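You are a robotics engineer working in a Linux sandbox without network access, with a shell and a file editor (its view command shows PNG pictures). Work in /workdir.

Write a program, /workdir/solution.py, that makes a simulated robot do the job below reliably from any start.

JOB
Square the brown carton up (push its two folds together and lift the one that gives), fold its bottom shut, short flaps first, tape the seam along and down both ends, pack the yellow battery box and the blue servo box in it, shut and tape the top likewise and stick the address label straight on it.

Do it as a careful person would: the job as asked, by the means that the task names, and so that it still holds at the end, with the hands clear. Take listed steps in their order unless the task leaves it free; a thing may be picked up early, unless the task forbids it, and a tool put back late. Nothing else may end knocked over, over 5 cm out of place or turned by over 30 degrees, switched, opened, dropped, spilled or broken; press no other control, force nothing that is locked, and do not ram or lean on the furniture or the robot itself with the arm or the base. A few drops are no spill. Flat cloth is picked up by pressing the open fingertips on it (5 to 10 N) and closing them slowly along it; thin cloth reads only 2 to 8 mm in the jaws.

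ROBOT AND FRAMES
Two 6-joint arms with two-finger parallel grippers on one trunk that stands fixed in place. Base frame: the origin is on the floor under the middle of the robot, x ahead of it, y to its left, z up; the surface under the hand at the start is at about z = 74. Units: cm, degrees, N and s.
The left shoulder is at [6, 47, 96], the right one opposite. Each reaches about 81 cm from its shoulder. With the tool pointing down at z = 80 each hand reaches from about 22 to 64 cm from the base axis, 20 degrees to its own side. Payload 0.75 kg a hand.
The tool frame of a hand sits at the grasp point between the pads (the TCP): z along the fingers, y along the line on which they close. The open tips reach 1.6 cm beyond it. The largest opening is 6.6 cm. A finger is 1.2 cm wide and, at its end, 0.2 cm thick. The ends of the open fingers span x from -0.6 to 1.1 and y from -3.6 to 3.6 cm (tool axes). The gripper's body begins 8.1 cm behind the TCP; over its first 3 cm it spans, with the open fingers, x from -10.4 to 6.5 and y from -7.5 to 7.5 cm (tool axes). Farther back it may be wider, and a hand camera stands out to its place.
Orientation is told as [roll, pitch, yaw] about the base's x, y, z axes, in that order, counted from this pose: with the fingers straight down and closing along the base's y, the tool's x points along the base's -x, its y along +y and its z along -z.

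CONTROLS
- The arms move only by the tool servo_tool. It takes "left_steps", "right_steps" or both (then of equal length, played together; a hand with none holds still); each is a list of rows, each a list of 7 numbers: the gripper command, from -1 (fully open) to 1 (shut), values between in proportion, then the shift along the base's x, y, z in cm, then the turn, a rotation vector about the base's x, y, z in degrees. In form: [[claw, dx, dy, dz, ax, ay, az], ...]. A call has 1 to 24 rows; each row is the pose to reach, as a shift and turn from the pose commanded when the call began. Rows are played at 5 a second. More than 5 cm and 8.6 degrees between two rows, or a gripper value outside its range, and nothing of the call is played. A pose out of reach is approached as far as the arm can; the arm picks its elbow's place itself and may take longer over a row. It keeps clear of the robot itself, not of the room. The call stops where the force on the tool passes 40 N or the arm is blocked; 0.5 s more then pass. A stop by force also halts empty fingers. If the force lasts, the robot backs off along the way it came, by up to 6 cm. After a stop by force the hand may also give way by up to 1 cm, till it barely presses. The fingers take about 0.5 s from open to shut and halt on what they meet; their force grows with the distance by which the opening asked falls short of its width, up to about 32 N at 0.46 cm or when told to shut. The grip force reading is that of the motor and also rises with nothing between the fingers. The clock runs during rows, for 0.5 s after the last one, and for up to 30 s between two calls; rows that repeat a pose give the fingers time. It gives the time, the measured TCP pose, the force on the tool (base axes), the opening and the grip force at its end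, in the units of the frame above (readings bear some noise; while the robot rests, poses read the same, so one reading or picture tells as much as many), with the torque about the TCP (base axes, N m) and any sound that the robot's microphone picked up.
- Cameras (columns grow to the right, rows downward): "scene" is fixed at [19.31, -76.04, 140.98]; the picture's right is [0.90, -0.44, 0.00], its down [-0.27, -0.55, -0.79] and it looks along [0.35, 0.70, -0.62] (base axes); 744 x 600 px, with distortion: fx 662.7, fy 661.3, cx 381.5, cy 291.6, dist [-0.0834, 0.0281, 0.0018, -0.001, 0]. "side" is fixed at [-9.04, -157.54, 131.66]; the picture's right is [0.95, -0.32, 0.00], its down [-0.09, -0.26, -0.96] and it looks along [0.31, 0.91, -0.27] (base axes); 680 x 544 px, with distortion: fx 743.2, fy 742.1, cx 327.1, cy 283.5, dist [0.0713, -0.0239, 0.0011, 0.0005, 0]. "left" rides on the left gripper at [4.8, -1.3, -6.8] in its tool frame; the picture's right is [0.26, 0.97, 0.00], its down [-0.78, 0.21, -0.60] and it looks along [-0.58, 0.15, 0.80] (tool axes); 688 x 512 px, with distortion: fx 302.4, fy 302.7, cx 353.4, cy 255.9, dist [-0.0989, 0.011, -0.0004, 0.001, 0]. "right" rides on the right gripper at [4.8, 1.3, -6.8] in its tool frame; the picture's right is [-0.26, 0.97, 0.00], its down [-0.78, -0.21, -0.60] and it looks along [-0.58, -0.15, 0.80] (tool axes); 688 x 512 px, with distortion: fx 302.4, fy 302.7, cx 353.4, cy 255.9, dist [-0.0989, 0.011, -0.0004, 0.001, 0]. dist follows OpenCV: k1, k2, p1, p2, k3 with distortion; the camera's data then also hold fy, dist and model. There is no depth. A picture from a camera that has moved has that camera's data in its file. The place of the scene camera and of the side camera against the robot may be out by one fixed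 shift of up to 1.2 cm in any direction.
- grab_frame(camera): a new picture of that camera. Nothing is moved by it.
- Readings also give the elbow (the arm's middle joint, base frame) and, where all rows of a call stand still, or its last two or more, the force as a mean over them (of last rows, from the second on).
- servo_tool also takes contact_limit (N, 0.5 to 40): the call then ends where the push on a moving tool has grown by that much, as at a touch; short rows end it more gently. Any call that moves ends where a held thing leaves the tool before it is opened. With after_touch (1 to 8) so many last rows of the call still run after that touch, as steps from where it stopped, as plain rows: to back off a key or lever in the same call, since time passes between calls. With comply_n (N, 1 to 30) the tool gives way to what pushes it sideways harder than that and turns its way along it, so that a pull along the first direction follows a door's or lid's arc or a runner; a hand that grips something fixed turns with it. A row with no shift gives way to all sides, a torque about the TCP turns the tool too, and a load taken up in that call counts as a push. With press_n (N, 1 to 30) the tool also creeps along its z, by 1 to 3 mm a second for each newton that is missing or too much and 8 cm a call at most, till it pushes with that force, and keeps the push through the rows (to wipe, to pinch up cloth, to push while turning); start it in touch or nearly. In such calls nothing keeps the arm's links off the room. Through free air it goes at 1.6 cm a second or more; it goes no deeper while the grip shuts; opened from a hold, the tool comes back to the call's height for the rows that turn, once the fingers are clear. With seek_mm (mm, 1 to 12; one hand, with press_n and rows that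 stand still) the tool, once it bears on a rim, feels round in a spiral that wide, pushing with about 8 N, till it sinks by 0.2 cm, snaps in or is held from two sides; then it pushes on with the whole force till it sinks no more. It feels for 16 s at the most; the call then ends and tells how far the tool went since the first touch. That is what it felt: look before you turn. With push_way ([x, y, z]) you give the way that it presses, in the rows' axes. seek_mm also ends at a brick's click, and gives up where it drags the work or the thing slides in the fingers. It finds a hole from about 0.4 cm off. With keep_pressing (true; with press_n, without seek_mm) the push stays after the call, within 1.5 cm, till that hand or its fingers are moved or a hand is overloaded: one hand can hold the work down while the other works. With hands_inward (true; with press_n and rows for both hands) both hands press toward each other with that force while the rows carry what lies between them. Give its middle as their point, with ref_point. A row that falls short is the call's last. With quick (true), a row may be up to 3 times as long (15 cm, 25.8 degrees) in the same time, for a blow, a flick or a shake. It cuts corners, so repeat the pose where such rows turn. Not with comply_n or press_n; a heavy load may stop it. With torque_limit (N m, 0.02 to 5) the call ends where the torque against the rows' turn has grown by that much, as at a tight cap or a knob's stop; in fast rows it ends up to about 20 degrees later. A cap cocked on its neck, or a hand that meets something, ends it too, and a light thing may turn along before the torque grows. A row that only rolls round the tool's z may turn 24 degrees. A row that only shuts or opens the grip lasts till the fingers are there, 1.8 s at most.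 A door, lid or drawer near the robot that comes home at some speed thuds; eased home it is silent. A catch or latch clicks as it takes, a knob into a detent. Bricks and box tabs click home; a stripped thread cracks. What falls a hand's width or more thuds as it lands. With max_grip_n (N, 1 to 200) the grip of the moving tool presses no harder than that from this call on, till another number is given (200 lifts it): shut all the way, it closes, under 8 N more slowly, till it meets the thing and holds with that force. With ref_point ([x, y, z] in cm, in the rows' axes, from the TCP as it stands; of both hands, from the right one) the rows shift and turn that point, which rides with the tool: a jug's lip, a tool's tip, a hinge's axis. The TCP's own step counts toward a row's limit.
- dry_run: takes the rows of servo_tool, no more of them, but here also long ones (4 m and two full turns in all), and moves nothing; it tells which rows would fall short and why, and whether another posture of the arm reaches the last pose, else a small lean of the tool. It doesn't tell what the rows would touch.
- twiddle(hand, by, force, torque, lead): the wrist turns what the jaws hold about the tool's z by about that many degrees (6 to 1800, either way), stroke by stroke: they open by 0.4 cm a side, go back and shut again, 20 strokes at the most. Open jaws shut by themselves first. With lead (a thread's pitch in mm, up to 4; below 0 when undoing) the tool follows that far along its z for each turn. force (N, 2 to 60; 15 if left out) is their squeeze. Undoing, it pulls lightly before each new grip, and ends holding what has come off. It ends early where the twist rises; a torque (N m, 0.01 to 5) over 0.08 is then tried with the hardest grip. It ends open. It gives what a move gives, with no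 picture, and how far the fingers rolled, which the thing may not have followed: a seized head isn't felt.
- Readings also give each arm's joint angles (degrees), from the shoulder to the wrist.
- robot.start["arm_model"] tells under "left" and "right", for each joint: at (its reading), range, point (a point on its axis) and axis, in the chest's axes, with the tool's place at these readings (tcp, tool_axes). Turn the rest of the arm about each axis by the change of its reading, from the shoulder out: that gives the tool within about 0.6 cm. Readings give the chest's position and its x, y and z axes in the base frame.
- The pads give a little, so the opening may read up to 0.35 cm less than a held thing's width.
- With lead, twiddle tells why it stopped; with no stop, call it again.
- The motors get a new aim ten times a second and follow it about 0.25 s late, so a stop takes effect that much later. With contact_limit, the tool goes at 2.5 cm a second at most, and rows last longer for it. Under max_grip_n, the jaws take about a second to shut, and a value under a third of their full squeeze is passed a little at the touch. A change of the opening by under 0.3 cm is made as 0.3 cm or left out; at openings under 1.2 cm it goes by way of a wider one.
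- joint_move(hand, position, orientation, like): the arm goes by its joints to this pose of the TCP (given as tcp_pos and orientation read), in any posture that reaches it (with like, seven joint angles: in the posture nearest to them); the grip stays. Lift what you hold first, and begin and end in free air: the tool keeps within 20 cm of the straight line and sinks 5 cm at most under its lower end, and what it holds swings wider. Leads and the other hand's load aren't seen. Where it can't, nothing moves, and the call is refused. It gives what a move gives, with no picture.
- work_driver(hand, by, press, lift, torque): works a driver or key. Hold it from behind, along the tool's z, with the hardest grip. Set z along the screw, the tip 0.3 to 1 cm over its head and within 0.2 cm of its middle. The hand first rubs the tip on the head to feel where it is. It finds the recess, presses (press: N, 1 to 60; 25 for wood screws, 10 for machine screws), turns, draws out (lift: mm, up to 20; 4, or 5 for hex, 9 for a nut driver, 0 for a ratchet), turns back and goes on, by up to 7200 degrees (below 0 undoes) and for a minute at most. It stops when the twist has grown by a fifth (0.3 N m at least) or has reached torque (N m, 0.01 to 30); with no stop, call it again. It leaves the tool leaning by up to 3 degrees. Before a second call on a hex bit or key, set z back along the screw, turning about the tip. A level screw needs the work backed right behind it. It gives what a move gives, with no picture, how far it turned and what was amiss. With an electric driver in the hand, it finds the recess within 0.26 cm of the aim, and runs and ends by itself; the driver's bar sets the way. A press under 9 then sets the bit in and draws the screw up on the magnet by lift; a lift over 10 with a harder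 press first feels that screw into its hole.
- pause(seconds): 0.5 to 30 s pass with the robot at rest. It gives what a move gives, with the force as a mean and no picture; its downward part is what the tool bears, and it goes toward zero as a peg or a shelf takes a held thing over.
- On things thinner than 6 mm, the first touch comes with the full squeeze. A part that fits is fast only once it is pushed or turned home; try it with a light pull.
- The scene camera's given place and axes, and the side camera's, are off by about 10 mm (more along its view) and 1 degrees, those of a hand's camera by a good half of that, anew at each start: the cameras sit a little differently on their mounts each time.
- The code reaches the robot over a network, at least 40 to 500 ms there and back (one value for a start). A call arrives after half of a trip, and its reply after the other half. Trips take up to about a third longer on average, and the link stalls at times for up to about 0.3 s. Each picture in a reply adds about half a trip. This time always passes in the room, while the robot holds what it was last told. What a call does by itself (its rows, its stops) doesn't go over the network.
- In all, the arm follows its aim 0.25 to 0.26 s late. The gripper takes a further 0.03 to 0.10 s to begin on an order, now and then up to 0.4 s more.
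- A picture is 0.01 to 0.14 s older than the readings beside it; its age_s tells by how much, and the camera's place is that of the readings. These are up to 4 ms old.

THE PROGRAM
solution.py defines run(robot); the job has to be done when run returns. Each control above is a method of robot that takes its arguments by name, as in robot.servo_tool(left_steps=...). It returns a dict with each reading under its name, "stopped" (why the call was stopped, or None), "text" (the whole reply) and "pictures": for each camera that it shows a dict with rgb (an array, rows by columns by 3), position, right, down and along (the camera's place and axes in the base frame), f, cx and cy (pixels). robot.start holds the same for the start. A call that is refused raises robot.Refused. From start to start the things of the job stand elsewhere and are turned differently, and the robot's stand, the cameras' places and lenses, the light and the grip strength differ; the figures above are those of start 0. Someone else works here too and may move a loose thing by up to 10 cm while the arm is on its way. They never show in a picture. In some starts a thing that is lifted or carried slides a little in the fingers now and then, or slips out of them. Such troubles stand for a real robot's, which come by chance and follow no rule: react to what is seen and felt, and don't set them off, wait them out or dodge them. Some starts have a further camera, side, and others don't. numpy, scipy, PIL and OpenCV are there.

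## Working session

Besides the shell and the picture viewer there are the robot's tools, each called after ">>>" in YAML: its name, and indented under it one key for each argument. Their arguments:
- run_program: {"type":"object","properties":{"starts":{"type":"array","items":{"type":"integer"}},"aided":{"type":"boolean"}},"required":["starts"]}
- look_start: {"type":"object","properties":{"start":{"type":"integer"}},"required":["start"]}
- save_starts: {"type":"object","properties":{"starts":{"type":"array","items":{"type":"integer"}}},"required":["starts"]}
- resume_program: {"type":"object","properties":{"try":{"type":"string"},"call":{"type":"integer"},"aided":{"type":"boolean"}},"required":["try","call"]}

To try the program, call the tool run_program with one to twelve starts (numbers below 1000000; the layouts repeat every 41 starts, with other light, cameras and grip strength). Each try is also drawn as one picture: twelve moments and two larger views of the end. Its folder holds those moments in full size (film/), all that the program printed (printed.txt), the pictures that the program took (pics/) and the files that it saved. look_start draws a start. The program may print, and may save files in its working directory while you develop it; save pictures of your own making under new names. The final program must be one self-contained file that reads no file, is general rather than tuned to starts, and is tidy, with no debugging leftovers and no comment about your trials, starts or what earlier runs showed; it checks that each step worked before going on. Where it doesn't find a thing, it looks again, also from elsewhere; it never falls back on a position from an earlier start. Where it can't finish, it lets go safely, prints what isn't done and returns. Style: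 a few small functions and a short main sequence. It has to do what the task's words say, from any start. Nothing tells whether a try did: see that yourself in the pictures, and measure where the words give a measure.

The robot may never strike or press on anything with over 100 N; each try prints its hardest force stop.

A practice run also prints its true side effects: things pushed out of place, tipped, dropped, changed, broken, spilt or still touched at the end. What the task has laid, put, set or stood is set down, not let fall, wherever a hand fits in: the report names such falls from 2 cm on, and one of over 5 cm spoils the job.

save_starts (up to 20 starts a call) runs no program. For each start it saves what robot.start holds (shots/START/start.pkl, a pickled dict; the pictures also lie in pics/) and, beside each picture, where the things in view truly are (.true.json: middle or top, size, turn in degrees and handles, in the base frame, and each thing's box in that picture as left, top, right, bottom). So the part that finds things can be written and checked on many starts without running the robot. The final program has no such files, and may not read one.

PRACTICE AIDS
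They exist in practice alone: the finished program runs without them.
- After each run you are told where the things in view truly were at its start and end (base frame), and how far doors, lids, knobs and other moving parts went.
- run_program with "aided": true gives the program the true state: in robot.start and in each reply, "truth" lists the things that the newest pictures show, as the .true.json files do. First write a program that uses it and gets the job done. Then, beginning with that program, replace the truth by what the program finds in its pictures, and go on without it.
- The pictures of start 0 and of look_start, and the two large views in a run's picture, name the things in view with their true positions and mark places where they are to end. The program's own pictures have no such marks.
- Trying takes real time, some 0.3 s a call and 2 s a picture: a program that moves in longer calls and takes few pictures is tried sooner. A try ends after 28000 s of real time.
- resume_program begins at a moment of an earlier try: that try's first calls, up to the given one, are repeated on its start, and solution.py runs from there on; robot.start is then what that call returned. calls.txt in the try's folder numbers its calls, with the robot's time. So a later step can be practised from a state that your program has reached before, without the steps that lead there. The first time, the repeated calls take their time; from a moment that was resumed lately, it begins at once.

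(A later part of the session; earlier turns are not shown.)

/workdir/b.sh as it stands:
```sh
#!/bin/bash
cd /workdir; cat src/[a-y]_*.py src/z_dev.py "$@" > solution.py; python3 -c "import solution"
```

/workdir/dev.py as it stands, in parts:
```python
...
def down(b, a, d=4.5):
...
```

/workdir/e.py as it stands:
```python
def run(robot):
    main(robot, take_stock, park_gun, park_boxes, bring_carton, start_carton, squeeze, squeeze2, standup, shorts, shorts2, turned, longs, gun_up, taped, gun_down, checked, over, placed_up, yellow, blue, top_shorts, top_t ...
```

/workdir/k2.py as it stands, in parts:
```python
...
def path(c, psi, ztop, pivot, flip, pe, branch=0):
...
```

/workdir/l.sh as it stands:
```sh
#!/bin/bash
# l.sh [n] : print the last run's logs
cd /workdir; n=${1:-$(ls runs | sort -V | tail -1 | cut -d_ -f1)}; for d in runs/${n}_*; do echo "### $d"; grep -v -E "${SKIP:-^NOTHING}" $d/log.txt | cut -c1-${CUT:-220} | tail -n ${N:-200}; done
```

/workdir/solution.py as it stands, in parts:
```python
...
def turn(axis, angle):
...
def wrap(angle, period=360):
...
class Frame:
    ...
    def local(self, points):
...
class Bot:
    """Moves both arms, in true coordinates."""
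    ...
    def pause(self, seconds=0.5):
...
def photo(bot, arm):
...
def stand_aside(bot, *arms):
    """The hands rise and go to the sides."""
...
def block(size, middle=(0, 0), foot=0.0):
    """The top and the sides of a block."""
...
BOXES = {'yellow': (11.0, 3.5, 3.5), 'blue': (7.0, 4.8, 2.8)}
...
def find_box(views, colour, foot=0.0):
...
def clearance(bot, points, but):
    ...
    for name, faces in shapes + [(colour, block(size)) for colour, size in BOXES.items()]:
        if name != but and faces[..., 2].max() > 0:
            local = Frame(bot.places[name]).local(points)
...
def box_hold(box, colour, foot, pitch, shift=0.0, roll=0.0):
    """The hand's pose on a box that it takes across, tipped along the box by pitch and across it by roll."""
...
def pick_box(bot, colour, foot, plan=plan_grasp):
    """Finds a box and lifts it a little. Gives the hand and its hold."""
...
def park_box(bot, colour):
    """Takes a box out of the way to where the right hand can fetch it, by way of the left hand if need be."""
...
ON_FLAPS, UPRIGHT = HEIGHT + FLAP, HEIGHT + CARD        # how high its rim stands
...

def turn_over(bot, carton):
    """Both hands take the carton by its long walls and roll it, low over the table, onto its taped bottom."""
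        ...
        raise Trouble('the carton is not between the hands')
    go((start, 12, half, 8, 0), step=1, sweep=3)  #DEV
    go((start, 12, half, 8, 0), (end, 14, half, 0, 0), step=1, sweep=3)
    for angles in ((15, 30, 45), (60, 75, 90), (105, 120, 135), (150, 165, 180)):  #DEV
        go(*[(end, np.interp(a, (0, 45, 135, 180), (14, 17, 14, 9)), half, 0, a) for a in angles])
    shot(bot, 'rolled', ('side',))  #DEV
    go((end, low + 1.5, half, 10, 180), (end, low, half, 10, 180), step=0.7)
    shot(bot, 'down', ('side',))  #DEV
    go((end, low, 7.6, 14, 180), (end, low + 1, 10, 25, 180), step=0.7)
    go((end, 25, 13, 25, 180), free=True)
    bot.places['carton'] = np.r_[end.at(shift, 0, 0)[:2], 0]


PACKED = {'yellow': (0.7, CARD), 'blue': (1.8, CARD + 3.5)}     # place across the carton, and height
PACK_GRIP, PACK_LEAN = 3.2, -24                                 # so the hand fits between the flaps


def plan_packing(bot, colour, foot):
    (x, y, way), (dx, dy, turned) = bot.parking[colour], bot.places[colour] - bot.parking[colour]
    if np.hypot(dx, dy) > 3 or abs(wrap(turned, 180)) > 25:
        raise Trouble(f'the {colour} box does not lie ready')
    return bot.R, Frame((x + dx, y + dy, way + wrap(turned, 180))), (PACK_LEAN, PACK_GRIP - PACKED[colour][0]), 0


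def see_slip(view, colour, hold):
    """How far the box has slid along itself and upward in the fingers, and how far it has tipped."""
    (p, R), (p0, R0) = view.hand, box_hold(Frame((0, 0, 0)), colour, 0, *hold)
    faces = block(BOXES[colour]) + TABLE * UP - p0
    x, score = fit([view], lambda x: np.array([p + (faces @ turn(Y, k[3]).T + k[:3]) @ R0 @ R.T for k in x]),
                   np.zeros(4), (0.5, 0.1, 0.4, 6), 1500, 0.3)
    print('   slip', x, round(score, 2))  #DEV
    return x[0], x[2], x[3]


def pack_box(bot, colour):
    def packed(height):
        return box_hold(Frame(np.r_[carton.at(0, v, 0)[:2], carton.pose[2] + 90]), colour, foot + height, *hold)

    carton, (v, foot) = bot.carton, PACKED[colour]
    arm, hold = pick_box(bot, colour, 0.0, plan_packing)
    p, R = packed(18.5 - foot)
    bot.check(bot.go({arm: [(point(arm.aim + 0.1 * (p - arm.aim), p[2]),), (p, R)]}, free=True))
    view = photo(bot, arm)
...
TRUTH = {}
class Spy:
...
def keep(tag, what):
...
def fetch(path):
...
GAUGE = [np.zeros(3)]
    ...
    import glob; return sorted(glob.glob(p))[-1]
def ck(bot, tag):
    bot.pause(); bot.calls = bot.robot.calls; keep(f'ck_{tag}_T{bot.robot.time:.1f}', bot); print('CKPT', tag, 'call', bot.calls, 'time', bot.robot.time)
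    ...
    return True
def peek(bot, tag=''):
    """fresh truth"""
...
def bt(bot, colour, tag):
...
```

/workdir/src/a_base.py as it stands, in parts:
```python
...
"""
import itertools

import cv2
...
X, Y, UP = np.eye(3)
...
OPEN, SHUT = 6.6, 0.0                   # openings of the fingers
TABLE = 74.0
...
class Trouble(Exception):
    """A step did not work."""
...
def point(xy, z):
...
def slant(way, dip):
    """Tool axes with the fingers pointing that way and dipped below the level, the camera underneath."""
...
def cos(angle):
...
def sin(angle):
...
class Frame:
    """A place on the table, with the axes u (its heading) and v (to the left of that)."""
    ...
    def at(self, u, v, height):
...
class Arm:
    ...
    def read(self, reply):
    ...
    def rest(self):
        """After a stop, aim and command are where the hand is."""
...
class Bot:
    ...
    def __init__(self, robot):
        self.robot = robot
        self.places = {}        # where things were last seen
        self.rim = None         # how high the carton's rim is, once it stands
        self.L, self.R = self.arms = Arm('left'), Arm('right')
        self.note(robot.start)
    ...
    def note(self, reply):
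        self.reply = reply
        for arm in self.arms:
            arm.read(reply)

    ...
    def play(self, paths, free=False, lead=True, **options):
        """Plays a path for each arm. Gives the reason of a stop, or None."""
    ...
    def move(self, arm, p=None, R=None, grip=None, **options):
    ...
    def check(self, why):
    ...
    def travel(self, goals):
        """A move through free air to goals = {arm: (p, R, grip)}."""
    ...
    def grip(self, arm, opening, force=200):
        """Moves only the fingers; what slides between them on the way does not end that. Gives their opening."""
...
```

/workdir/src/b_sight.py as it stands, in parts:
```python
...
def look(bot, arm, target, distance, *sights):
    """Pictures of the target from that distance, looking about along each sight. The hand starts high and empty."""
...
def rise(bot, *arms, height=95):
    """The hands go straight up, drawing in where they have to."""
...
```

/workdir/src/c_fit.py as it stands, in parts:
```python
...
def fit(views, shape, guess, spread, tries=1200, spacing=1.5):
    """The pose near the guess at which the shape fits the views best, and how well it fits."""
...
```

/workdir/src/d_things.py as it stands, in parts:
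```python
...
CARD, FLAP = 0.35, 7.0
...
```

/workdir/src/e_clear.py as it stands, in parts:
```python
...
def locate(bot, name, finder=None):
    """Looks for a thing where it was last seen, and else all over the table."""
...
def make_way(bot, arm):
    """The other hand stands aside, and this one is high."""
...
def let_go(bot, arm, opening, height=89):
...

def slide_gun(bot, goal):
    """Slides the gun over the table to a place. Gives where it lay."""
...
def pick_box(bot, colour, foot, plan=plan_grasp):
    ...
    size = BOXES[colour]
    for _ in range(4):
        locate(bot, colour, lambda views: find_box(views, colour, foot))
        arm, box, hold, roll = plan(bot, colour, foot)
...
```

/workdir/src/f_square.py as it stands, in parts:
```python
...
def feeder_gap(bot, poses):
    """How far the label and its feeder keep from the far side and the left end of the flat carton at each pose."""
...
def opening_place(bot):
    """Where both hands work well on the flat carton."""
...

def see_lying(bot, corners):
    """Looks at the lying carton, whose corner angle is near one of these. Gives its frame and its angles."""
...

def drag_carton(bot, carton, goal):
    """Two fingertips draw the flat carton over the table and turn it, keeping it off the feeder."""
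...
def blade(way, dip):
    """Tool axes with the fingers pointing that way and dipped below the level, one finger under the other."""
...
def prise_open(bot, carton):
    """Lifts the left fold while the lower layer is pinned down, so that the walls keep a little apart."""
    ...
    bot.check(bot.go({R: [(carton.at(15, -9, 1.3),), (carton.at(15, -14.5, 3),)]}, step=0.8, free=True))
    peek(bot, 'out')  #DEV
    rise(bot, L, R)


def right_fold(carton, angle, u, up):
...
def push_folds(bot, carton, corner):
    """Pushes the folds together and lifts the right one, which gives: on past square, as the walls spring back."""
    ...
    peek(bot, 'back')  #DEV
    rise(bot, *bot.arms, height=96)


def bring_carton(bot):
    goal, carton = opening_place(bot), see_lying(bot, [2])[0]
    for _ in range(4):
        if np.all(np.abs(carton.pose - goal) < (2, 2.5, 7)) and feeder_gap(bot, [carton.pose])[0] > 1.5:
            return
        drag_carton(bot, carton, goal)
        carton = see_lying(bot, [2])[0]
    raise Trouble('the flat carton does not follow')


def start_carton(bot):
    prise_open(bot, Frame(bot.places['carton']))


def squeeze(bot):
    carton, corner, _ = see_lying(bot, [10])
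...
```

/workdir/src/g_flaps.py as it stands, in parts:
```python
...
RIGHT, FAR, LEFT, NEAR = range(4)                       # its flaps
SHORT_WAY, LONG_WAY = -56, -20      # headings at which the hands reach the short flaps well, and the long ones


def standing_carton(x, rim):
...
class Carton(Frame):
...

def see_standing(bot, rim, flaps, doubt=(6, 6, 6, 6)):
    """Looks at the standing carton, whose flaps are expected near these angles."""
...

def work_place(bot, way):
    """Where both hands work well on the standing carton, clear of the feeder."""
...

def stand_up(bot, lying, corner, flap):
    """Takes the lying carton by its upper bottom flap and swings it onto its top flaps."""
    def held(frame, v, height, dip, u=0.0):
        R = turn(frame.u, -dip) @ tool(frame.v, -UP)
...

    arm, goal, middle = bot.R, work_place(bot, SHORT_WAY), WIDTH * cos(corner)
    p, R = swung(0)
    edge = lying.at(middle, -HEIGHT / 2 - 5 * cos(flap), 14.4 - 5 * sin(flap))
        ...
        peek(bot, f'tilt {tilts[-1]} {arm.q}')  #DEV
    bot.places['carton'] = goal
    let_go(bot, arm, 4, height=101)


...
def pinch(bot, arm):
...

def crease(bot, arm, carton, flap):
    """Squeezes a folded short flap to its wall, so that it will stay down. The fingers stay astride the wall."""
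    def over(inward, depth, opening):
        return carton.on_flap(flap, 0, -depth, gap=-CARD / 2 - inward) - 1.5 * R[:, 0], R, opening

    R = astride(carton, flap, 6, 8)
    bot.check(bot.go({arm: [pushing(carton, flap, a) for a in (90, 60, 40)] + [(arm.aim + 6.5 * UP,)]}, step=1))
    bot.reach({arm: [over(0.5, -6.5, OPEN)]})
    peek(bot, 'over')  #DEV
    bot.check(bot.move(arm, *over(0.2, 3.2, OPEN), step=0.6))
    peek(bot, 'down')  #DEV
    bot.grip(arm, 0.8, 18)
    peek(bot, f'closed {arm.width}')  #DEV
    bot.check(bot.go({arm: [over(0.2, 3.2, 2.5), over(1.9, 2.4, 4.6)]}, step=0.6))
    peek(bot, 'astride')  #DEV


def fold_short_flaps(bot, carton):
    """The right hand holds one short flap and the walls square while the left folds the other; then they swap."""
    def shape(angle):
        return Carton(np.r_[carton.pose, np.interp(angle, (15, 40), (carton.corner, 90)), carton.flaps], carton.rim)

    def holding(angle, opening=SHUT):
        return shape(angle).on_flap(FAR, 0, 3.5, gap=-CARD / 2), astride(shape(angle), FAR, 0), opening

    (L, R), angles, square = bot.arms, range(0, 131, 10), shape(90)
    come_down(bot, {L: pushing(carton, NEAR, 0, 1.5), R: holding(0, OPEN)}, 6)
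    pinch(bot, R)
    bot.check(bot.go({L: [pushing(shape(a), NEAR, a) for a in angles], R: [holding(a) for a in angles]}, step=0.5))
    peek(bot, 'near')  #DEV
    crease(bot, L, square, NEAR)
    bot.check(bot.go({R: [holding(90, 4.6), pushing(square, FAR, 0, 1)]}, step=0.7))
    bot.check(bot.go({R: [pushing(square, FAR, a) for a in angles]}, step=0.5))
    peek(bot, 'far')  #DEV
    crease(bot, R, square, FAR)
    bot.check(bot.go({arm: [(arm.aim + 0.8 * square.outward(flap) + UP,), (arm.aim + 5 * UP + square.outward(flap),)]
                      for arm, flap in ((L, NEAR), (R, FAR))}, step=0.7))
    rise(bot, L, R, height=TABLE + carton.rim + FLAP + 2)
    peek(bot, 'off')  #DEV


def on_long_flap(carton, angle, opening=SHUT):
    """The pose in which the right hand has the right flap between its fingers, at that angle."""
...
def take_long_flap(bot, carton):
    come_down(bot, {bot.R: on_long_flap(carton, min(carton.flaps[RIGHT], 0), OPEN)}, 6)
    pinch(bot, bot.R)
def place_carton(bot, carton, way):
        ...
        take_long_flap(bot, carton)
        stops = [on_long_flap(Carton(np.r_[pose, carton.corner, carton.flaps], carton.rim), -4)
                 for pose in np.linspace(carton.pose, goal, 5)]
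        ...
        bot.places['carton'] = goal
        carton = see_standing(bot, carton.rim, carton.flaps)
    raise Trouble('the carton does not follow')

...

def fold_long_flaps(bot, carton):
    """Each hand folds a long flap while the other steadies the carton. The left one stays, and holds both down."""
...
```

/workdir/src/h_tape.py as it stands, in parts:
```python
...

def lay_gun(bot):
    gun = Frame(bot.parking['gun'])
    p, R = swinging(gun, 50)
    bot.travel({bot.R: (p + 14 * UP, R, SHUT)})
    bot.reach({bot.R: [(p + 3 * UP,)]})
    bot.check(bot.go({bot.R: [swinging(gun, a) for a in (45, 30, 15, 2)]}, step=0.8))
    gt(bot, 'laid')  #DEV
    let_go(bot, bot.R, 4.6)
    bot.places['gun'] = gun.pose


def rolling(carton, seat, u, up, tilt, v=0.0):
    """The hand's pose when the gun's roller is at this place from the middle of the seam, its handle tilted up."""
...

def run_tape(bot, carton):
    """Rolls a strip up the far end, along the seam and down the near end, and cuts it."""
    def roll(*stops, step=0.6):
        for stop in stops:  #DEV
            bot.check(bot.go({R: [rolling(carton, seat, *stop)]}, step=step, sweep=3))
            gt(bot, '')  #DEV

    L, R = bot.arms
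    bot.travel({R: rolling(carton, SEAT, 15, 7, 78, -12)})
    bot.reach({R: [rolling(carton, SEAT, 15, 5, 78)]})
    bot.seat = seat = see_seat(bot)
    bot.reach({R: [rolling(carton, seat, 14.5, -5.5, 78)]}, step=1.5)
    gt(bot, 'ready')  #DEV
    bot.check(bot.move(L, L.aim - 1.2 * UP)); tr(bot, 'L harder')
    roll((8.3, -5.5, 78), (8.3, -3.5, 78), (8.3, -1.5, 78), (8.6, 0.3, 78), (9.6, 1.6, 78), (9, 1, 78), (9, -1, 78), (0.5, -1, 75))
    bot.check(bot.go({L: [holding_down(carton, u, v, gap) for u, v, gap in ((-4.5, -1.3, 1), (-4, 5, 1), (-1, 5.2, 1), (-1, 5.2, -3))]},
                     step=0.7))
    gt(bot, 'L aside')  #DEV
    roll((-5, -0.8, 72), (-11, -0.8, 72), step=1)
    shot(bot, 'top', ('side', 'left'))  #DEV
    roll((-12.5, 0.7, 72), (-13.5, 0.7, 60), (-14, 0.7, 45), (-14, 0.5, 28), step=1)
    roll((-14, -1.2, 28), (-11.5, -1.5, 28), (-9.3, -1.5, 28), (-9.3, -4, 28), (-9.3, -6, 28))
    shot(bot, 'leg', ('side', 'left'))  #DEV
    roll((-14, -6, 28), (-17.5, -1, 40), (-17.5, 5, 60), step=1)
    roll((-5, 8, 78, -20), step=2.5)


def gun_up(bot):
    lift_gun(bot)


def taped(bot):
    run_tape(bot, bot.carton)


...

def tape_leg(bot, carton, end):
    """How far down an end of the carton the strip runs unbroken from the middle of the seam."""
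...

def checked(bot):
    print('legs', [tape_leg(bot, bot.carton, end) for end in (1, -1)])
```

```bash
cd /workdir && cat > rep.py <<'EOF'
"""rep(file, old, new): exact unique replacement; cut(file, marker, new): replace from marker to the end; swap(file, a, b, new): from a up to b"""
def _f(name):
    import glob; (p,) = glob.glob(f'/workdir/src/{name}*.py'); return p
def rep(name, old, new):
    p = _f(name); s = open(p).read(); assert s.count(old) == 1, (name, s.count(old), old); open(p, 'w').write(s.replace(old, new))
def cut(name, marker, new):
    p = _f(name); s = open(p).read(); assert s.count(marker) == 1, (name, s.count(marker), marker); open(p, 'w').write(s[:s.index(marker)] + new)
def swap(name, a, b, new):
    p = _f(name); s = open(p).read(); assert s.count(a) == 1, (name, s.count(a), a); i = s.index(a); j = s.index(b, i + 1); open(p, 'w').write(s[:i] + new + s[j:])
EOF
cat > /tmp/p1.py <<'EOF'
import sys; sys.path.insert(0, '/workdir')
from rep import *
rep('a_', "import itertools\n", "import contextlib\nimport itertools\n")
rep('a_', '''        self.places = {}        # where things were last seen
        self.rim = None         # how high the carton's rim is, once it stands
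''', '''        self.places, self.parking = {}, {}      # where things were last seen, and where they are out of the way
        self.corner, self.flaps = 2, np.zeros(4)    # the angles of the carton's corners and of its upper flaps
        self.rim = None                         # how high the carton's rim is, once it stands
        self.heard = ''
''')
rep('a_', '''        self.reply = reply
        for arm''', '''        self.reply = reply
        self.heard += ''.join(line for line in reply['text'].splitlines() if line.startswith('heard'))
        for arm''')
rep('a_', '''        for _ in range(4):
            why = self.play({arm: [(arm.aim''', '''        for _ in range(10):
            why = self.play({arm: [(arm.aim''')

rep('e_', '''def slide_gun(bot, goal):''', '''def withdraw(bot, arm):
    """Wherever the hand is, it eases off, lets go and rises."""
    arm.rest()
    arm.busy = False
    if arm.p[2] < 97:
        bot.move(arm, grip=min(max(arm.grip, arm.width + 1.6), OPEN), max_grip_n=200)
        bot.move(arm, arm.aim - 4 * arm.aim_R[:, 2] + UP, step=1.2, free=True)
        rise(bot, arm, height=97)


def slide_gun(bot, goal):''')

swap('f_', 'def see_lying', 'def drag_carton', '''def see_lying(bot):
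    """Looks at the lying carton and notes its corner angle. Gives its frame and the angle of its nearest flap."""
    guess, corner = Frame(bot.places['carton']), bot.corner
    make_way(bot, bot.R)
    views = look(bot, bot.R, guess.at(7 * cos(corner), 0, 7 * sin(corner)), 30 + 4 * sin(corner),
                 0.2 * guess.v - (0.6 + corner / 130) * guess.u - UP, 0.6 * guess.v - UP)
    shapes = sorted(((2, 0), (2, -25), (10, -25), (30, -25), (55, -25), (82, -25)), key=lambda s: abs(s[0] - corner))
    for reach, likely in ((2, shapes[:2]), (5, shapes)):
        fits = [fit(views, lying_carton, (*guess.pose, a, flap), (reach, reach, 2 * reach, 2 + a / 12, 2 - flap / 3),
                    1500 * reach) for a, flap in likely]
        print('   fits', *[f'{x} {s:.2f}' for x, s in fits])  #DEV
        x, score = max(fits, key=lambda f: f[1])
        tr(bot, 'seen')  #DEV
        if score > 0.7 - reach / 50:
            bot.places['carton'], bot.corner = x[:3], x[3]
            return Frame(x[:3]), x[4]
    carton, bot.corner = locate(bot, 'carton'), 2
    return carton, 0


''')
rep('f_', '''    peek(bot, 'out')  #DEV
    rise(bot, L, R)
''', '''    peek(bot, 'out')  #DEV
    rise(bot, L, R)
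    bot.corner = 9
''')
cut('f_', "    rise(bot, *bot.arms, height=96)\n", '''    rise(bot, *bot.arms, height=96)
    bot.corner = 85


def square_up(bot):
    for _ in range(7):
        carton, goal = see_lying(bot)[0], opening_place(bot)
        if bot.corner > 66:
            return
        if bot.corner > 5:
            push_folds(bot, carton, bot.corner)
        elif np.all(np.abs(carton.pose - goal) < (2, 2.5, 7)) and feeder_gap(bot, [carton.pose])[0] > 1.5:
            prise_open(bot, carton)
        else:
            drag_carton(bot, carton, goal)
        ck(bot, 'mid')  #DEV
    raise Trouble('the carton does not open')
''')
EOF
python3 /tmp/p1.py && ./b.sh e.py && grep -h "heard" runs/096_start38/log.txt | head -8; grep -h -m3 -A3 -B3 "heard" runs/096_start38/calls.txt | head
```

```text
    ![459]  heard: rip
    ![461]  heard: rip
    ![467]  heard: rip
    ![471]  heard: rip, rip
    ![476]  heard: rip
    ![478]  heard: rip, rip
    ![494]  heard: rip
    ![506]  heard: snap
```

```bash
cd /workdir && ./l.sh 096 | cut -c1-230 | head -50
```

```text
### runs/096_start38
from /workdir/runs/095_start38/01_ck_gun_up_T949.2.pk 949.2 0.0
== taped
   seat [46.73 -4.44  0.04  0.15  0.22] 1.04
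[455] ready aim(14.5 -0.0 -5.5) hand(14.5 0.2 -5.5) true(14.6 0.4 -5.4) rot(-1 -0 0) F(-5 -7 -7) w 2.17 q(27 40 -53) C(-0.0 0.0) -0 89 -2 91 4
[456] L harder L(-4.4 -1.5 16.4) lag(-0.3 0.6 -3.6) F(-5 4 18) bbf=89 btf=-3 fbf=91 ftf=5 lbf=104 lw=87 rbf=102 C(34.2 -18.8 85.6) -21 t90
[458]  aim(8.3 0.0 -5.5) hand(10.7 -0.9 -5.6) true(11.7 -0.3 -5.6) rot(2 1 3) F(13 9 -3) w 2.2 q(20 35 -45) C(-0.1 -0.1) 1 89 -3 91 6
    ![459]  heard: rip
[460]  aim(8.3 0.0 -3.5) hand(10.3 -0.9 -3.7) true(11.6 -0.1 -3.6) rot(3 0 4) F(6 2 -9) w 2.2 q(17 39 -43) C(-0.2 -0.2) 1 89 -3 91 6
    ![461]  heard: rip
[462]  aim(8.3 0.0 -1.5) hand(10.3 -0.9 -1.7) true(11.5 -0.1 -1.7) rot(3 1 4) F(6 1 -10) w 2.2 q(16 43 -41) C(-0.2 -0.2) 1 89 -3 91 6
[464]  aim(8.6 -0.0 0.3) hand(9.9 -0.5 0.2) true(11.2 0.3 0.2) rot(4 1 4) F(1 -1 -8) w 2.2 q(16 46 -40) C(-0.2 -0.2) 1 89 -3 91 6
[466]  aim(9.6 0.0 1.6) hand(9.8 -0.2 1.7) true(10.2 0.5 1.6) rot(3 1 1) F(-7 -6 -8) w 2.17 q(17 50 -39) C(-0.2 -0.2) 1 89 -3 91 6
    ![467]  heard: rip
[468]  aim(9.0 0.0 1.0) hand(9.4 -0.0 1.3) true(9.7 0.6 1.1) rot(3 0 1) F(6 9 2) w 2.17 q(17 48 -38) C(-0.1 0.0) 1 90 -2 91 5
[470]  aim(9.0 0.0 -1.0) hand(9.7 0.8 1.1) true(9.9 1.0 1.0) rot(4 -1 1) F(3 6 13) w 2.17 q(18 44 -40) C(-0.1 0.3) 1 91 0 91 3
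    ![471]  heard: rip, rip
[472]  aim(0.5 -0.0 -1.0) hand(1.7 0.6 1.1) true(2.0 0.4 1.0) rot(3 -2 1) F(3 5 6) w 2.17 q(-1 38 -19) C(-0.2 0.2) 1 90 -0 91 3
[475] L aside aim(0.5 -0.0 -1.0) hand(1.6 0.5 1.1) true(1.9 0.4 1.0) rot(3 -2 1) F(3 4 4) w 2.17 q(-1 38 -19) C(-0.2 0.2) 1 90 -0 91 3
    ![476]  heard: rip
[477]  aim(-5.0 0.0 -0.8) hand(-3.7 0.3 1.1) true(-3.6 0.2 1.0) rot(4 -2 1) F(3 6 7) w 2.17 q(-19 39 2) C(-0.1 0.2) 1 90 -0 91 3
    ![478]  heard: rip, rip
[479]  aim(-11.0 0.0 -0.8) hand(-9.7 0.2 1.1) true(-9.6 0.1 1.0) rot(4 -2 1) F(2 -5 2) w 2.17 q(-30 44 17) C(-0.1 0.2) 1 90 0 91 3
[483]  aim(-12.5 0.0 0.7) hand(-12.1 -0.2 1.1) true(-12.2 -0.5 1.0) rot(2 -2 0) F(1 -7 -8) w 2.15 q(-30 48 20) C(-0.1 0.2) 1 90 0 91 3
[485]  aim(-13.5 0.0 0.7) hand(-13.2 -0.3 0.9) true(-13.1 -0.4 0.9) rot(3 -2 1) F(3 -6 -6) w 2.15 q(-49 56 35) C(-0.1 0.2) 1 90 0 91 3
[487]  aim(-14.0 -0.0 0.7) hand(-13.8 -0.2 0.8) true(-13.9 -0.4 0.6) rot(3 -2 0) F(5 -5 -6) w 2.15 q(-65 66 45) C(-0.1 0.2) 1 90 0 91 3
[489]  aim(-14.0 0.0 0.5) hand(-13.8 -0.1 0.6) true(-13.9 -0.2 0.4) rot(3 -2 0) F(3 -4 -3) w 2.15 q(-77 77 51) C(-0.1 0.2) 1 90 0 91 3
[491]  aim(-14.0 0.0 -1.2) hand(-13.7 -0.2 -1.1) true(-13.7 -0.3 -1.3) rot(3 -2 0) F(-1 0 -1) w 2.15 q(-77 77 53) C(-0.1 0.2) 1 90 0 91 3
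[493]  aim(-11.5 0.0 -1.5) hand(-11.5 0.0 -1.7) true(-11.7 -0.3 -2.3) rot(4 -3 -1) F(-8 6 -7) w 2.15 q(-79 74 56) C(-0.1 0.2) 1 90 0 91 3
    ![494]  heard: rip
[495]  aim(-9.3 0.0 -1.5) hand(-9.9 0.2 -1.9) true(-11.7 -1.2 -3.9) rot(8 -7 -6) F(-11 6 -7) w 2.32 q(-81 71 57) C(-0.1 0.2) 1 90 0 91 3
[497]  aim(-9.3 0.0 -4.0) hand(-9.9 0.1 -4.2) true(-11.8 -1.4 -6.4) rot(9 -8 -7) F(-5 -1 0) w 2.32 q(-82 70 62) C(-0.1 0.2) 1 90 0 91 3
[499]  aim(-9.3 0.0 -6.0) hand(-9.8 0.1 -6.2) true(-12.0 -1.4 -8.5) rot(10 -8 -7) F(-5 -1 -1) w 2.32 q(-84 70 65) C(-0.1 0.2) 1 90 0 91 3
[503]  aim(-14.0 0.0 -6.0) hand(-13.6 -0.0 -5.8) true(-15.7 -1.7 -8.1) rot(9 -9 -7) F(6 -4 -3) w 2.32 q(-80 75 62) C(-0.1 0.2) 1 90 0 91 3
[505]  aim(-17.5 0.0 -1.0) hand(-17.2 -0.2 -1.0) true(-19.7 -1.8 -2.8) rot(9 -8 -7) F(-1 1 -9) w 2.32 q(-69 73 50) C(-0.1 0.2) 1 90 0 91 3
    ![506]  heard: snap
[507]  aim(-17.5 0.0 5.0) hand(-17.2 -0.1 5.0) true(-19.7 -1.2 4.3) rot(8 -7 -6) F(-2 2 -8) w 2.29 q(-48 66 32) C(-0.1 0.2) 1 90 0 91 3
[509]  aim(-5.0 -20.0 8.0) hand(-4.7 -20.1 8.5) true(-5.7 -19.3 8.4) rot(4 1 -3) F(1 2 -7) w 2.2 q(12 66 -30) C(-0.1 0.2) 1 90 0 91 3
CKPT taped call 510 time 1025.9
== gun_down
[518] laid aim(34.1 -41.4 -26.7) hand(34.5 -41.4 -25.8) true(39.1 -39.9 -14.1) rot(6 -40 -1) F(1 -1 3) w 2.17 q(1 38 161) C(-0.1 0.2) 1 90 0 91 3
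   fits [ 45.67 -58.46   1.01] 1.06
   seen gun [ 45.67 -58.46   1.01] err [-0.03 -0.02] 0.6 z 76.9
CKPT gun_down call 539 time 1102.4
```

```bash
cd /workdir && cat > /tmp/p2.py <<'EOF'
import sys; sys.path.insert(0, '/workdir')
from rep import *
rep('g_', '''# headings at which the hands reach the short flaps well, and the long ones
''', '''# headings at which the hands reach the short flaps well, and the long ones
HOLD, HOLD_DEPTH = (-4.5, -1.3), 4.0                    # where the left hand holds both long flaps down
''')
swap('g_', 'def see_standing', 'def work_place', '''def see_standing(bot):
    """Looks at the standing carton and its upper flaps."""
    def attempt(guess, reach):
        return fit(views, lambda x: standing_carton(x, bot.rim), guess, (reach, reach, 3 * reach, 3, 6, 6, 6, 6),
                   int(2000 * reach) + 300)

    make_way(bot, bot.R)
    views, frame = [], Frame(bot.places['carton'])
    for reach, sights in ((1.5, [(-0.5, 0.5), (0.5, 0.6)]), (5, [(0, 1)])):
        views += look(bot, bot.R, frame.at(0, 0, bot.rim), 29, *[a * frame.u + b * frame.v - UP for a, b in sights])
        x, score = attempt(np.r_[frame.pose, 90, bot.flaps], reach)
        for flap, angle in itertools.product(range(4), (-10, 20, 50, 75, 100)):
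            if score < 0.78 and abs(x[4 + flap] - angle) > 12:
                x, score = max((x, score), attempt(np.where(np.arange(8) == 4 + flap, angle, x), 0.1), key=lambda f: f[1])
        print('   standing', x, round(score, 2))  #DEV
        tr(bot, 'seen')  #DEV
        if score > 0.62:
            bot.places['carton'], bot.flaps = x[:3], x[4:]
            return Carton(x, bot.rim)
    raise Trouble('the carton is not to be seen')


''')
rep('g_', '''def stand_up(bot, lying, corner, flap):
    """Takes the lying carton by its upper bottom flap and swings it onto its top flaps."""
''', '''def swing_up(bot, lying, flap):
    """Takes the lying carton by its upper bottom flap and swings it onto its top flaps."""
''')
rep('g_', "WIDTH * cos(corner)\n", "WIDTH * cos(bot.corner)\n")
rep('g_', '''    bot.places['carton'] = goal
    let_go(bot, arm, 4, height=101)
''', '''    bot.places['carton'], bot.rim, bot.flaps = goal, ON_FLAPS, np.array([0, 0, -15, 0])
    let_go(bot, arm, 4, height=101)


def stand_up(bot):
    if bot.rim is None:
        swing_up(bot, *see_lying(bot))
''')
swap('g_', 'def crease', 'def on_long_flap', '''def crease(bot, arm, carton, flap):
    """Squeezes a folded short flap to its wall, so that it will stay down. The fingers stay astride the wall."""
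    def over(inward, depth, opening):
        return carton.on_flap(flap, 0, -depth, gap=-CARD / 2 - inward) - 1.5 * R[:, 0], R, opening

    R = astride(carton, flap, 6, 8)
    bot.check(bot.go({arm: [pushing(carton, flap, a) for a in (90, 60, 40)] + [(arm.aim + 6.5 * UP,)]}, step=1))
    bot.reach({arm: [over(0.5, -6.5, OPEN)]})
    peek(bot, 'over')  #DEV
    bot.check(bot.move(arm, *over(0.2, 3.2, OPEN), step=0.6))
    peek(bot, 'down')  #DEV
    bot.grip(arm, 0.8, 18)
    peek(bot, f'closed {arm.width}')  #DEV
    bot.check(bot.go({arm: [over(0.2, 3.2, 2.5), over(1.9, 2.4, 4.6)]}, step=0.6))
    bot.flaps[flap] = 100


def leave_short_flaps(bot, carton, flaps):
    bot.check(bot.go({arm: [(arm.aim + 0.8 * carton.outward(flap) + UP,), (arm.aim + carton.outward(flap) + 5 * UP,)]
                      for arm, flap in flaps.items()}, step=0.7))
    rise(bot, *flaps, height=TABLE + carton.rim + FLAP + 2)
    peek(bot, 'off')  #DEV


def fold_short_flaps(bot, carton):
    """The right hand holds one short flap and the walls square while the left folds the other; then they swap."""
    def shape(angle):
        return Carton(np.r_[carton.pose, np.interp(angle, (15, 40), (carton.corner, 90)), carton.flaps], carton.rim)

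    def holding(angle, opening=SHUT):
        return shape(angle).on_flap(FAR, 0, 3.5, gap=-CARD / 2), astride(shape(angle), FAR, 0), opening

    (L, R), angles, square = bot.arms, range(0, 131, 10), shape(90)
    come_down(bot, {L: pushing(carton, NEAR, min(carton.flaps[NEAR], 0), 1.5), R: holding(0, OPEN)}, 6)
    pinch(bot, R)
    bot.check(bot.go({L: [pushing(shape(a), NEAR, a) for a in angles], R: [holding(a) for a in angles]}, step=0.5))
    peek(bot, 'near')  #DEV
    crease(bot, L, square, NEAR)
    bot.check(bot.go({R: [holding(90, 4.6), pushing(square, FAR, 0, 1)]}, step=0.7))
    bot.check(bot.go({R: [pushing(square, FAR, a) for a in angles]}, step=0.5))
    peek(bot, 'far')  #DEV
    crease(bot, R, square, FAR)
    leave_short_flaps(bot, square, {L: NEAR, R: FAR})


def refold_short_flap(bot, carton, flap):
    """Folds a short flap again that has come up too far."""
    arm, start = bot.L if flap == NEAR else bot.R, min(carton.flaps[flap], 60)
    make_way(bot, arm)
    come_down(bot, {arm: pushing(carton, flap, start, 1.5)}, 6)
    bot.check(bot.go({arm: [pushing(carton, flap, a) for a in np.linspace(start, 130, 10)]}, step=0.5))
    crease(bot, arm, carton, flap)
    leave_short_flaps(bot, carton, {arm: flap})


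def shut_short_flaps(bot):
    for _ in range(4):
        carton = see_standing(bot)
        if min(carton.flaps[[NEAR, FAR]]) > 85:
            return
        carton = place_carton(bot, carton, SHORT_WAY)
        if carton.flaps[FAR] < 20:
            fold_short_flaps(bot, carton)
        else:
            refold_short_flap(bot, carton, min(NEAR, FAR, key=lambda flap: carton.flaps[flap]))
        ck(bot, 'mid')  #DEV
    raise Trouble('the short flaps do not stay down')


''')
rep('g_', "on_long_flap(carton, min(carton.flaps[RIGHT], 0), OPEN)", "on_long_flap(carton, carton.flaps[RIGHT], OPEN)")
rep('g_', "carton.flaps], carton.rim), -4)", "carton.flaps], carton.rim), carton.flaps[RIGHT] - 3)")
rep('g_', "        carton = see_standing(bot, carton.rim, carton.flaps)\n", "        carton = see_standing(bot)\n")
cut('g_', 'def fold_long_flaps', '''def hold_flaps(bot, carton, start):
    """The left hand folds the left flap down from that angle, and goes on across the seam to hold both flaps."""
    path = folding(carton, LEFT, start, holding_down(carton, 0, 0)[1], SHUT, 0)[:-1]
    come_down(bot, {bot.L: path[0]}, 3)
    bot.check(bot.go({bot.L: path + [holding_down(carton, *HOLD, gap) for gap in (0.5, -HOLD_DEPTH)]}, step=0.7))
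    bot.L.busy = True
    peek(bot, 'L across')  #DEV


def fold_long_flaps(bot, carton):
    """Each hand folds a long flap while the other steadies the carton. The left one stays, and holds both down."""
    (L, R), astride_edge = bot.arms, blade(-carton.v, 45)
    left = [(p + OPEN / 2 * astride_edge[:, 1], astride_edge, OPEN)
            for p, _, _ in folding(carton, LEFT, min(carton.flaps[LEFT], 0), astride_edge, SHUT, 2)]
    right = folding(carton, RIGHT, min(carton.flaps[RIGHT], 0), slant(carton.v, 50), OPEN, 1.4)
    if carton.flaps[RIGHT] < 20:
        take_long_flap(bot, carton)
    come_down(bot, {L: left[0]}, 3)
    bot.check(bot.go({L: left}, step=0.7))
    peek(bot, 'L folded')  #DEV
    if carton.flaps[RIGHT] < 20:
        let_go(bot, R, 4)
        bot.check(bot.move(R, R.aim - 6 * carton.v + 2 * UP, free=True))
    come_down(bot, {R: right[0]}, 3)
    bot.check(bot.go({R: right}, step=0.7))
    peek(bot, 'R folds')  #DEV
    bot.flaps[[RIGHT, LEFT]] = 50
    bot.check(bot.go({L: left[-2:3:-1] + [(left[0][0] + 5 * UP,)]}, step=1.5, free=True))
    hold_flaps(bot, carton, 35)
    bot.check(bot.go({R: [(R.aim + 4 * UP - 2 * carton.v,), (R.aim + 12 * UP - 10 * carton.v,)]}, free=True))


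def shut_long_flaps(bot):
    """Gives the shut carton, which the left hand holds."""
    carton = see_standing(bot)
    if min(carton.flaps) > 78:
        hold_flaps(bot, carton, 70)
    else:
        fold_long_flaps(bot, place_carton(bot, carton, LONG_WAY))
    bot.flaps[[RIGHT, LEFT]] = 89
    carton = see_standing(bot)
    if min(carton.flaps[[RIGHT, LEFT]]) < 75:
        bot.flaps[[RIGHT, LEFT]] = 50
        raise Trouble('the long flaps are not shut')
    return carton
''')

swap('h_', 'def lay_gun', 'def rolling', '''def lay_gun(bot):
    gun = Frame(bot.parking['gun'])
    p, R = swinging(gun, 50)
    bot.travel({bot.R: (p + 14 * UP, R, SHUT)})
    bot.reach({bot.R: [(p + 3 * UP,)]})
    bot.check(bot.go({bot.R: [swinging(gun, a) for a in (45, 30, 15, 2)]}, step=0.8))
    let_go(bot, bot.R, 4.6)
    bot.places['gun'] = gun.pose


''')
swap('h_', 'def run_tape', 'def tape_leg', '''def run_tape(bot, carton):
    """Rolls a strip up the far end, along the seam and down the near end, and cuts it."""
    def roll(*stops, step=0.6):
        for stop in stops:  #DEV
            bot.check(bot.go({R: [rolling(carton, seat, *stop)]}, step=step, sweep=3))
            gt(bot, '')  #DEV

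    L, R = bot.arms
    bot.carton = carton  #DEV
    bot.travel({R: rolling(carton, SEAT, 15, 7, 78, -12)})
    bot.reach({R: [rolling(carton, SEAT, 15, 5, 78)]})
    seat = see_seat(bot)
    bot.seat = seat  #DEV
    for u in (8.3, 7.7, 7.1):
        bot.reach({R: [rolling(carton, seat, 14.5, -5.7, 78)]}, step=1.5)
        bot.heard = ''
        roll((u, -5.7, 78), (u, -3, 78))
        if 'rip' in bot.heard:
            break
        roll((14.5, -3, 78))
    else:
        raise Trouble('the tape does not take hold')
    roll((u, -1.5, 78), (u + 0.3, 0.3, 78), (9.6, 1.6, 78), (9, 1, 78), (9, -1, 78), (0.5, -1, 75))
    bot.check(bot.go({L: [holding_down(carton, *stop) for stop in ((*HOLD, 1), (-4, 5, 1), (-1, 5.2, 1), (-1, 5.2, -3))]},
                     step=0.7))
    gt(bot, 'L aside')  #DEV
    roll((-5, -0.8, 72), (-11, -0.8, 72), (-12.5, 0.7, 72), (-13.5, 0.7, 60), (-14, 0.7, 45), (-14, 0.5, 28), step=1)
    roll((-14, -1.2, 28), (-11.5, -1.5, 28), (-9.3, -1.5, 28), (-9.3, -4.8, 28))
    shot(bot, 'leg', ('side', 'left'))  #DEV
    roll((-14, -4.8, 28), (-17.5, -1, 40), (-17.5, 5, 60), step=1)
    roll((-5, 8, 78, -20), step=2.5)


''')
cut('h_', 'def checked', '''def shut_and_tape(bot):
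    carton = shut_long_flaps(bot)
    ck(bot, 'mid')  #DEV
    lift_gun(bot)
    try:
        run_tape(bot, carton)
    except Trouble:
        bot.R.rest()
        bot.move(bot.R, point(bot.R.aim, 102) - 4 * carton.v, step=1.5, free=True)
        raise
    finally:
        lay_gun(bot)
    withdraw(bot, bot.L)
    carton = see_standing(bot)
    if min(carton.flaps[[RIGHT, LEFT]]) < 78 or min(tape_leg(bot, carton, end) for end in (1, -1)) < 3.5:
        raise Trouble('the tape does not run along the seam and down both ends')
''')
EOF
python3 /tmp/p2.py && python3 - <<'EOF'
import ast
for f in ('g_flaps', 'h_tape'): ast.parse(open(f'/workdir/src/{f}.py').read())
print('ok')
EOF
```

```text
ok
```

```bash
cd /workdir && cat > /tmp/p3.py <<'EOF'
import sys; sys.path.insert(0, '/workdir')
from rep import *
rep('i_', "def turn_over(bot, carton):", "def roll_over(bot, carton):")
cut('i_', "    go((start, 12, half, 8, 0), step=1, sweep=3)  #DEV", '''    go((start, 12, half, 8, 0), (end, 14, half, 0, 0), step=1, sweep=3)
    go(*[(end, np.interp(a, (0, 45, 135, 180), (14, 17, 14, 9)), half, 0, a) for a in range(15, 181, 15)])
    shot(bot, 'rolled', ('side',))  #DEV
    bot.places['carton'], bot.rim, bot.flaps = np.r_[end.at(shift, 0, 0)[:2], 0], UPRIGHT, np.zeros(4)
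    go((end, low + 1.5, half, 10, 180), (end, low, half, 10, 180), step=0.7)
    go((end, low, 7.6, 14, 180), (end, low + 1, 10, 25, 180), step=0.7)
    go((end, 25, 13, 25, 180), free=True)


def turn_over(bot):
    if bot.rim == ON_FLAPS:
        roll_over(bot, see_standing(bot))
    stand_aside(bot, *bot.arms)
    place_carton(bot, see_standing(bot), SHORT_WAY)


PACKED = {'yellow': (0.7, CARD), 'blue': (1.8, CARD + 3.5)}     # place across the carton, and height
PACK_GRIP, PACK_LEAN = 3.2, -24                                 # so the hand fits between the flaps


def lies_ready(bot, colour):
    dx, dy, turned = bot.places[colour] - bot.parking[colour]
    return np.hypot(dx, dy) < 3 and abs(wrap(turned, 180)) < 25


def plan_packing(bot, colour, foot):
    if not lies_ready(bot, colour):
        raise Trouble(f'the {colour} box does not lie ready')
    (x, y, way), wanted = bot.places[colour], bot.parking[colour][2]
    return bot.R, Frame((x, y, wanted + wrap(way - wanted, 180))), (PACK_LEAN, PACK_GRIP - PACKED[colour][0]), 0


def see_slip(view, colour, hold):
    """How far the box has slid along itself and upward in the fingers, and how far it has tipped."""
    (p, R), (p0, R0) = view.hand, box_hold(Frame((0, 0, 0)), colour, 0, *hold)
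    faces = block(BOXES[colour]) + TABLE * UP - p0
    x, score = fit([view], lambda x: np.array([p + (faces @ turn(Y, k[3]).T + k[:3]) @ R0 @ R.T for k in x]),
                   np.zeros(4), (0.5, 0.1, 0.4, 6), 1500, 0.3)
    print('   slip', x, round(score, 2))  #DEV
    return x[0], x[2], x[3]


def lower_box(bot, carton, colour, hold):
    """Carries the box over the flaps and down to its place in the carton, and lets go."""
    def packed(height):
        return box_hold(Frame(np.r_[carton.at(0, v, 0)[:2], carton.pose[2] + 90]), colour, foot + height, *hold)

    arm, (v, foot) = bot.R, PACKED[colour]
    p, R = packed(18.5 - foot)
    bot.check(bot.go({arm: [(point(arm.aim + 0.1 * (p - arm.aim), p[2]),), (p, R)]}, free=True))
    along, up, tipped = see_slip(photo(bot, arm), colour, hold)
    if abs(along) > 0.8 or abs(tipped) > 15 or arm.width < 2:
        raise Trouble(f'the {colour} box has slipped')
    bot.reach({arm: [packed(17.5 - foot)]})
    why = bot.go({arm: [packed(-up)]}, step=0.8)
    bt(bot, colour, 'down')  #DEV
    if why or arm.p[2] - arm.aim[2] > 0.8:
        bot.go({arm: [packed(18.5 - foot)]}, step=1.2, free=True)
        raise Trouble(f'the {colour} box does not go down to its place')
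    bot.grip(arm, BOXES[colour][1] + 1.4)
    bot.check(bot.go({arm: [packed(17 - foot)]}, step=1.2, free=True))


def is_packed(bot, colour):
    carton, foot = Frame(bot.places['carton']), PACKED[colour][1]
    make_way(bot, bot.R)
    pose = find_box(look(bot, bot.R, carton.at(0, 0, foot + 3), 28 - foot), colour, foot)
    print('   packed at', None if pose is None else carton.local(point(pose, 0)), pose)  #DEV
    return pose is not None and np.all(np.abs(carton.local(point(pose, 0))[:2]) < (5, 4))


def pack_box(bot, colour):
    carton = place_carton(bot, see_standing(bot), SHORT_WAY)
    if bot.places[colour] is None and is_packed(bot, colour):
        return
    if bot.places[colour] is None or not lies_ready(bot, colour):
        park_box(bot, colour)
    arm, hold = pick_box(bot, colour, 0.0, plan_packing)
    start = arm.aim, arm.aim_R
    try:
        lower_box(bot, carton, colour, hold)
    except Trouble:
        if arm.width > 2 and arm.grip == SHUT:
            bot.go({arm: [(point(start[0], arm.aim[2]), start[1]), (start[0] - 4.3 * UP,)]}, step=1.5)
        raise
    bot.places[colour] = None
    if not is_packed(bot, colour):
        raise Trouble(f'the {colour} box is not in the carton')


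def pack_yellow(bot):
    pack_box(bot, 'yellow')


def pack_blue(bot):
    pack_box(bot, 'blue')
''')
rep('e_', "if name != but and faces[..., 2].max() > 0:", "if name != but and faces[..., 2].max() > 0 and bot.places[name] is not None:")
open('/workdir/src/j_label.py', 'w').write('''

# ---------------------------------------------------------------- the label

def stick_label(bot):
    pass
''')
open('/workdir/src/k_main.py', 'w').write('''

# ---------------------------------------------------------------- the job

def return_gun(bot):
    slide_gun(bot, bot.places['home'])


def clear_hands(bot):
    stand_aside(bot, *bot.arms)


STEPS = [('finding the things', take_stock), ('moving the tape gun aside', park_gun),
         ('moving the boxes aside', park_boxes), ('squaring the carton up', square_up),
         ('standing it up', stand_up), ('folding the short bottom flaps', shut_short_flaps),
         ('shutting and taping the bottom', shut_and_tape), ('turning the carton over', turn_over),
         ('packing the yellow box', pack_yellow), ('packing the blue box', pack_blue),
         ('folding the short top flaps', shut_short_flaps), ('shutting and taping the top', shut_and_tape),
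         ('sticking the label on', stick_label), ('putting the tape gun back', return_gun),
         ('taking the hands away', clear_hands)]


def attempt(bot, step, tries=3):
    """Does a step, and does it again where it has not worked. Tells whether it has worked."""
    for _ in range(tries):
        try:
            step(bot)
            return True
        except (Trouble, bot.robot.Refused) as trouble:
            print(trouble)
            failed(bot)  #DEV
            for arm in bot.arms:
                with contextlib.suppress(Trouble, bot.robot.Refused):
                    withdraw(bot, arm)
    return False


def run(robot):
    bot = Bot(robot)
    for k, (_, step) in enumerate(STEPS):
        if not attempt(bot, step):
            print('Not done:', ', '.join(name for name, _ in STEPS[k:]))
            return
''')
swap('z_', 'def ck(bot', 'def peek', '''STEP = [0]
def ck(bot, tag):
    if tag == 'mid': tag = f's{STEP[0] - 1}'
    bot.pause(); bot.calls = bot.robot.calls; keep(f'ck_{tag}_T{bot.robot.time:.1f}', bot); print('CKPT', tag, 'call', bot.calls, 'time', bot.robot.time)
def failed(bot):
    print('FAILED at', [l.split('line ')[-1].replace(', in', '') for l in traceback.format_exc().split('\\n') if 'line ' in l][1:]); tr(bot); shot(bot, 'fail', ('scene', 'side', 'left', 'right'))
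OLD = dict(take_stock=0, park_gun=1, park_boxes=2, squeeze2=3, standup=4, shorts2=5, gun_down=6, over=6, placed_up=7, blue=9, top_shorts=10, top_turned=10)
def restore(robot):
    if robot.start['time_s'] < 1: return Bot(Spy(robot)), 0
    import glob
    c = [(abs(float(f.split('_T')[-1][:-3]) - robot.start['time_s']), f) for f in glob.glob('/workdir/runs/*/*_ck_*_T*.pk')]
    def miss(f): return sum(np.abs(a.q - np.delete(robot.start[a.side + '_joint angles'], 2)).sum() for a in fetch(f)[0].arms)
    path = min([f for d, f in sorted(c)[:6]], key=miss); print('from', path, robot.start['time_s'], miss(path))
    bot, T = fetch(path); TRUTH.update(T); bot.robot = Spy(robot, bot.calls); GAUGE[0] = getattr(bot, 'gauge', np.zeros(3)); bot.reply = robot.start
    for k, v in dict(heard='', corner=2, flaps=np.zeros(4), rim=None).items():
        if not hasattr(bot, k): setattr(bot, k, v)
    tag = path.split('_ck_')[1].split('_T')[0]
    return bot, (OLD[tag] if tag in OLD else int(tag[1:])) + 1
def main(robot, last=14, tries=1, first=None, before=None, extra=None):
    bot, k0 = restore(robot)
    if before: before(bot)
    for k in range(k0 if first is None else first, last + 1):
        STEP[0] = k; print('==', k, STEPS[k][0], f'(t={bot.robot.time:.0f})')
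        try:
            if not attempt(bot, STEPS[k][1], tries): print('GAVE UP'); return
        except Exception: print('BUG', traceback.format_exc()); shot(bot, 'bug'); return
        ck(bot, f's{k}')
    if extra:
        try: extra(bot)
        except Exception: print('BUG', traceback.format_exc()); tr(bot); shot(bot, 'bug', ('scene', 'side', 'left', 'right'))
    print('END')
''')
EOF
python3 /tmp/p3.py && cat > e.py <<'EOF'
def run(robot):
    def before(bot):
        bot.places['yellow'] = bot.places['blue'] = None
    main(robot, last=11, before=before)
EOF
./b.sh e.py && python3 -m pyflakes solution.py 2>/dev/null | head
grep -n "def " solution.py | wc -l
```

```text
212
```

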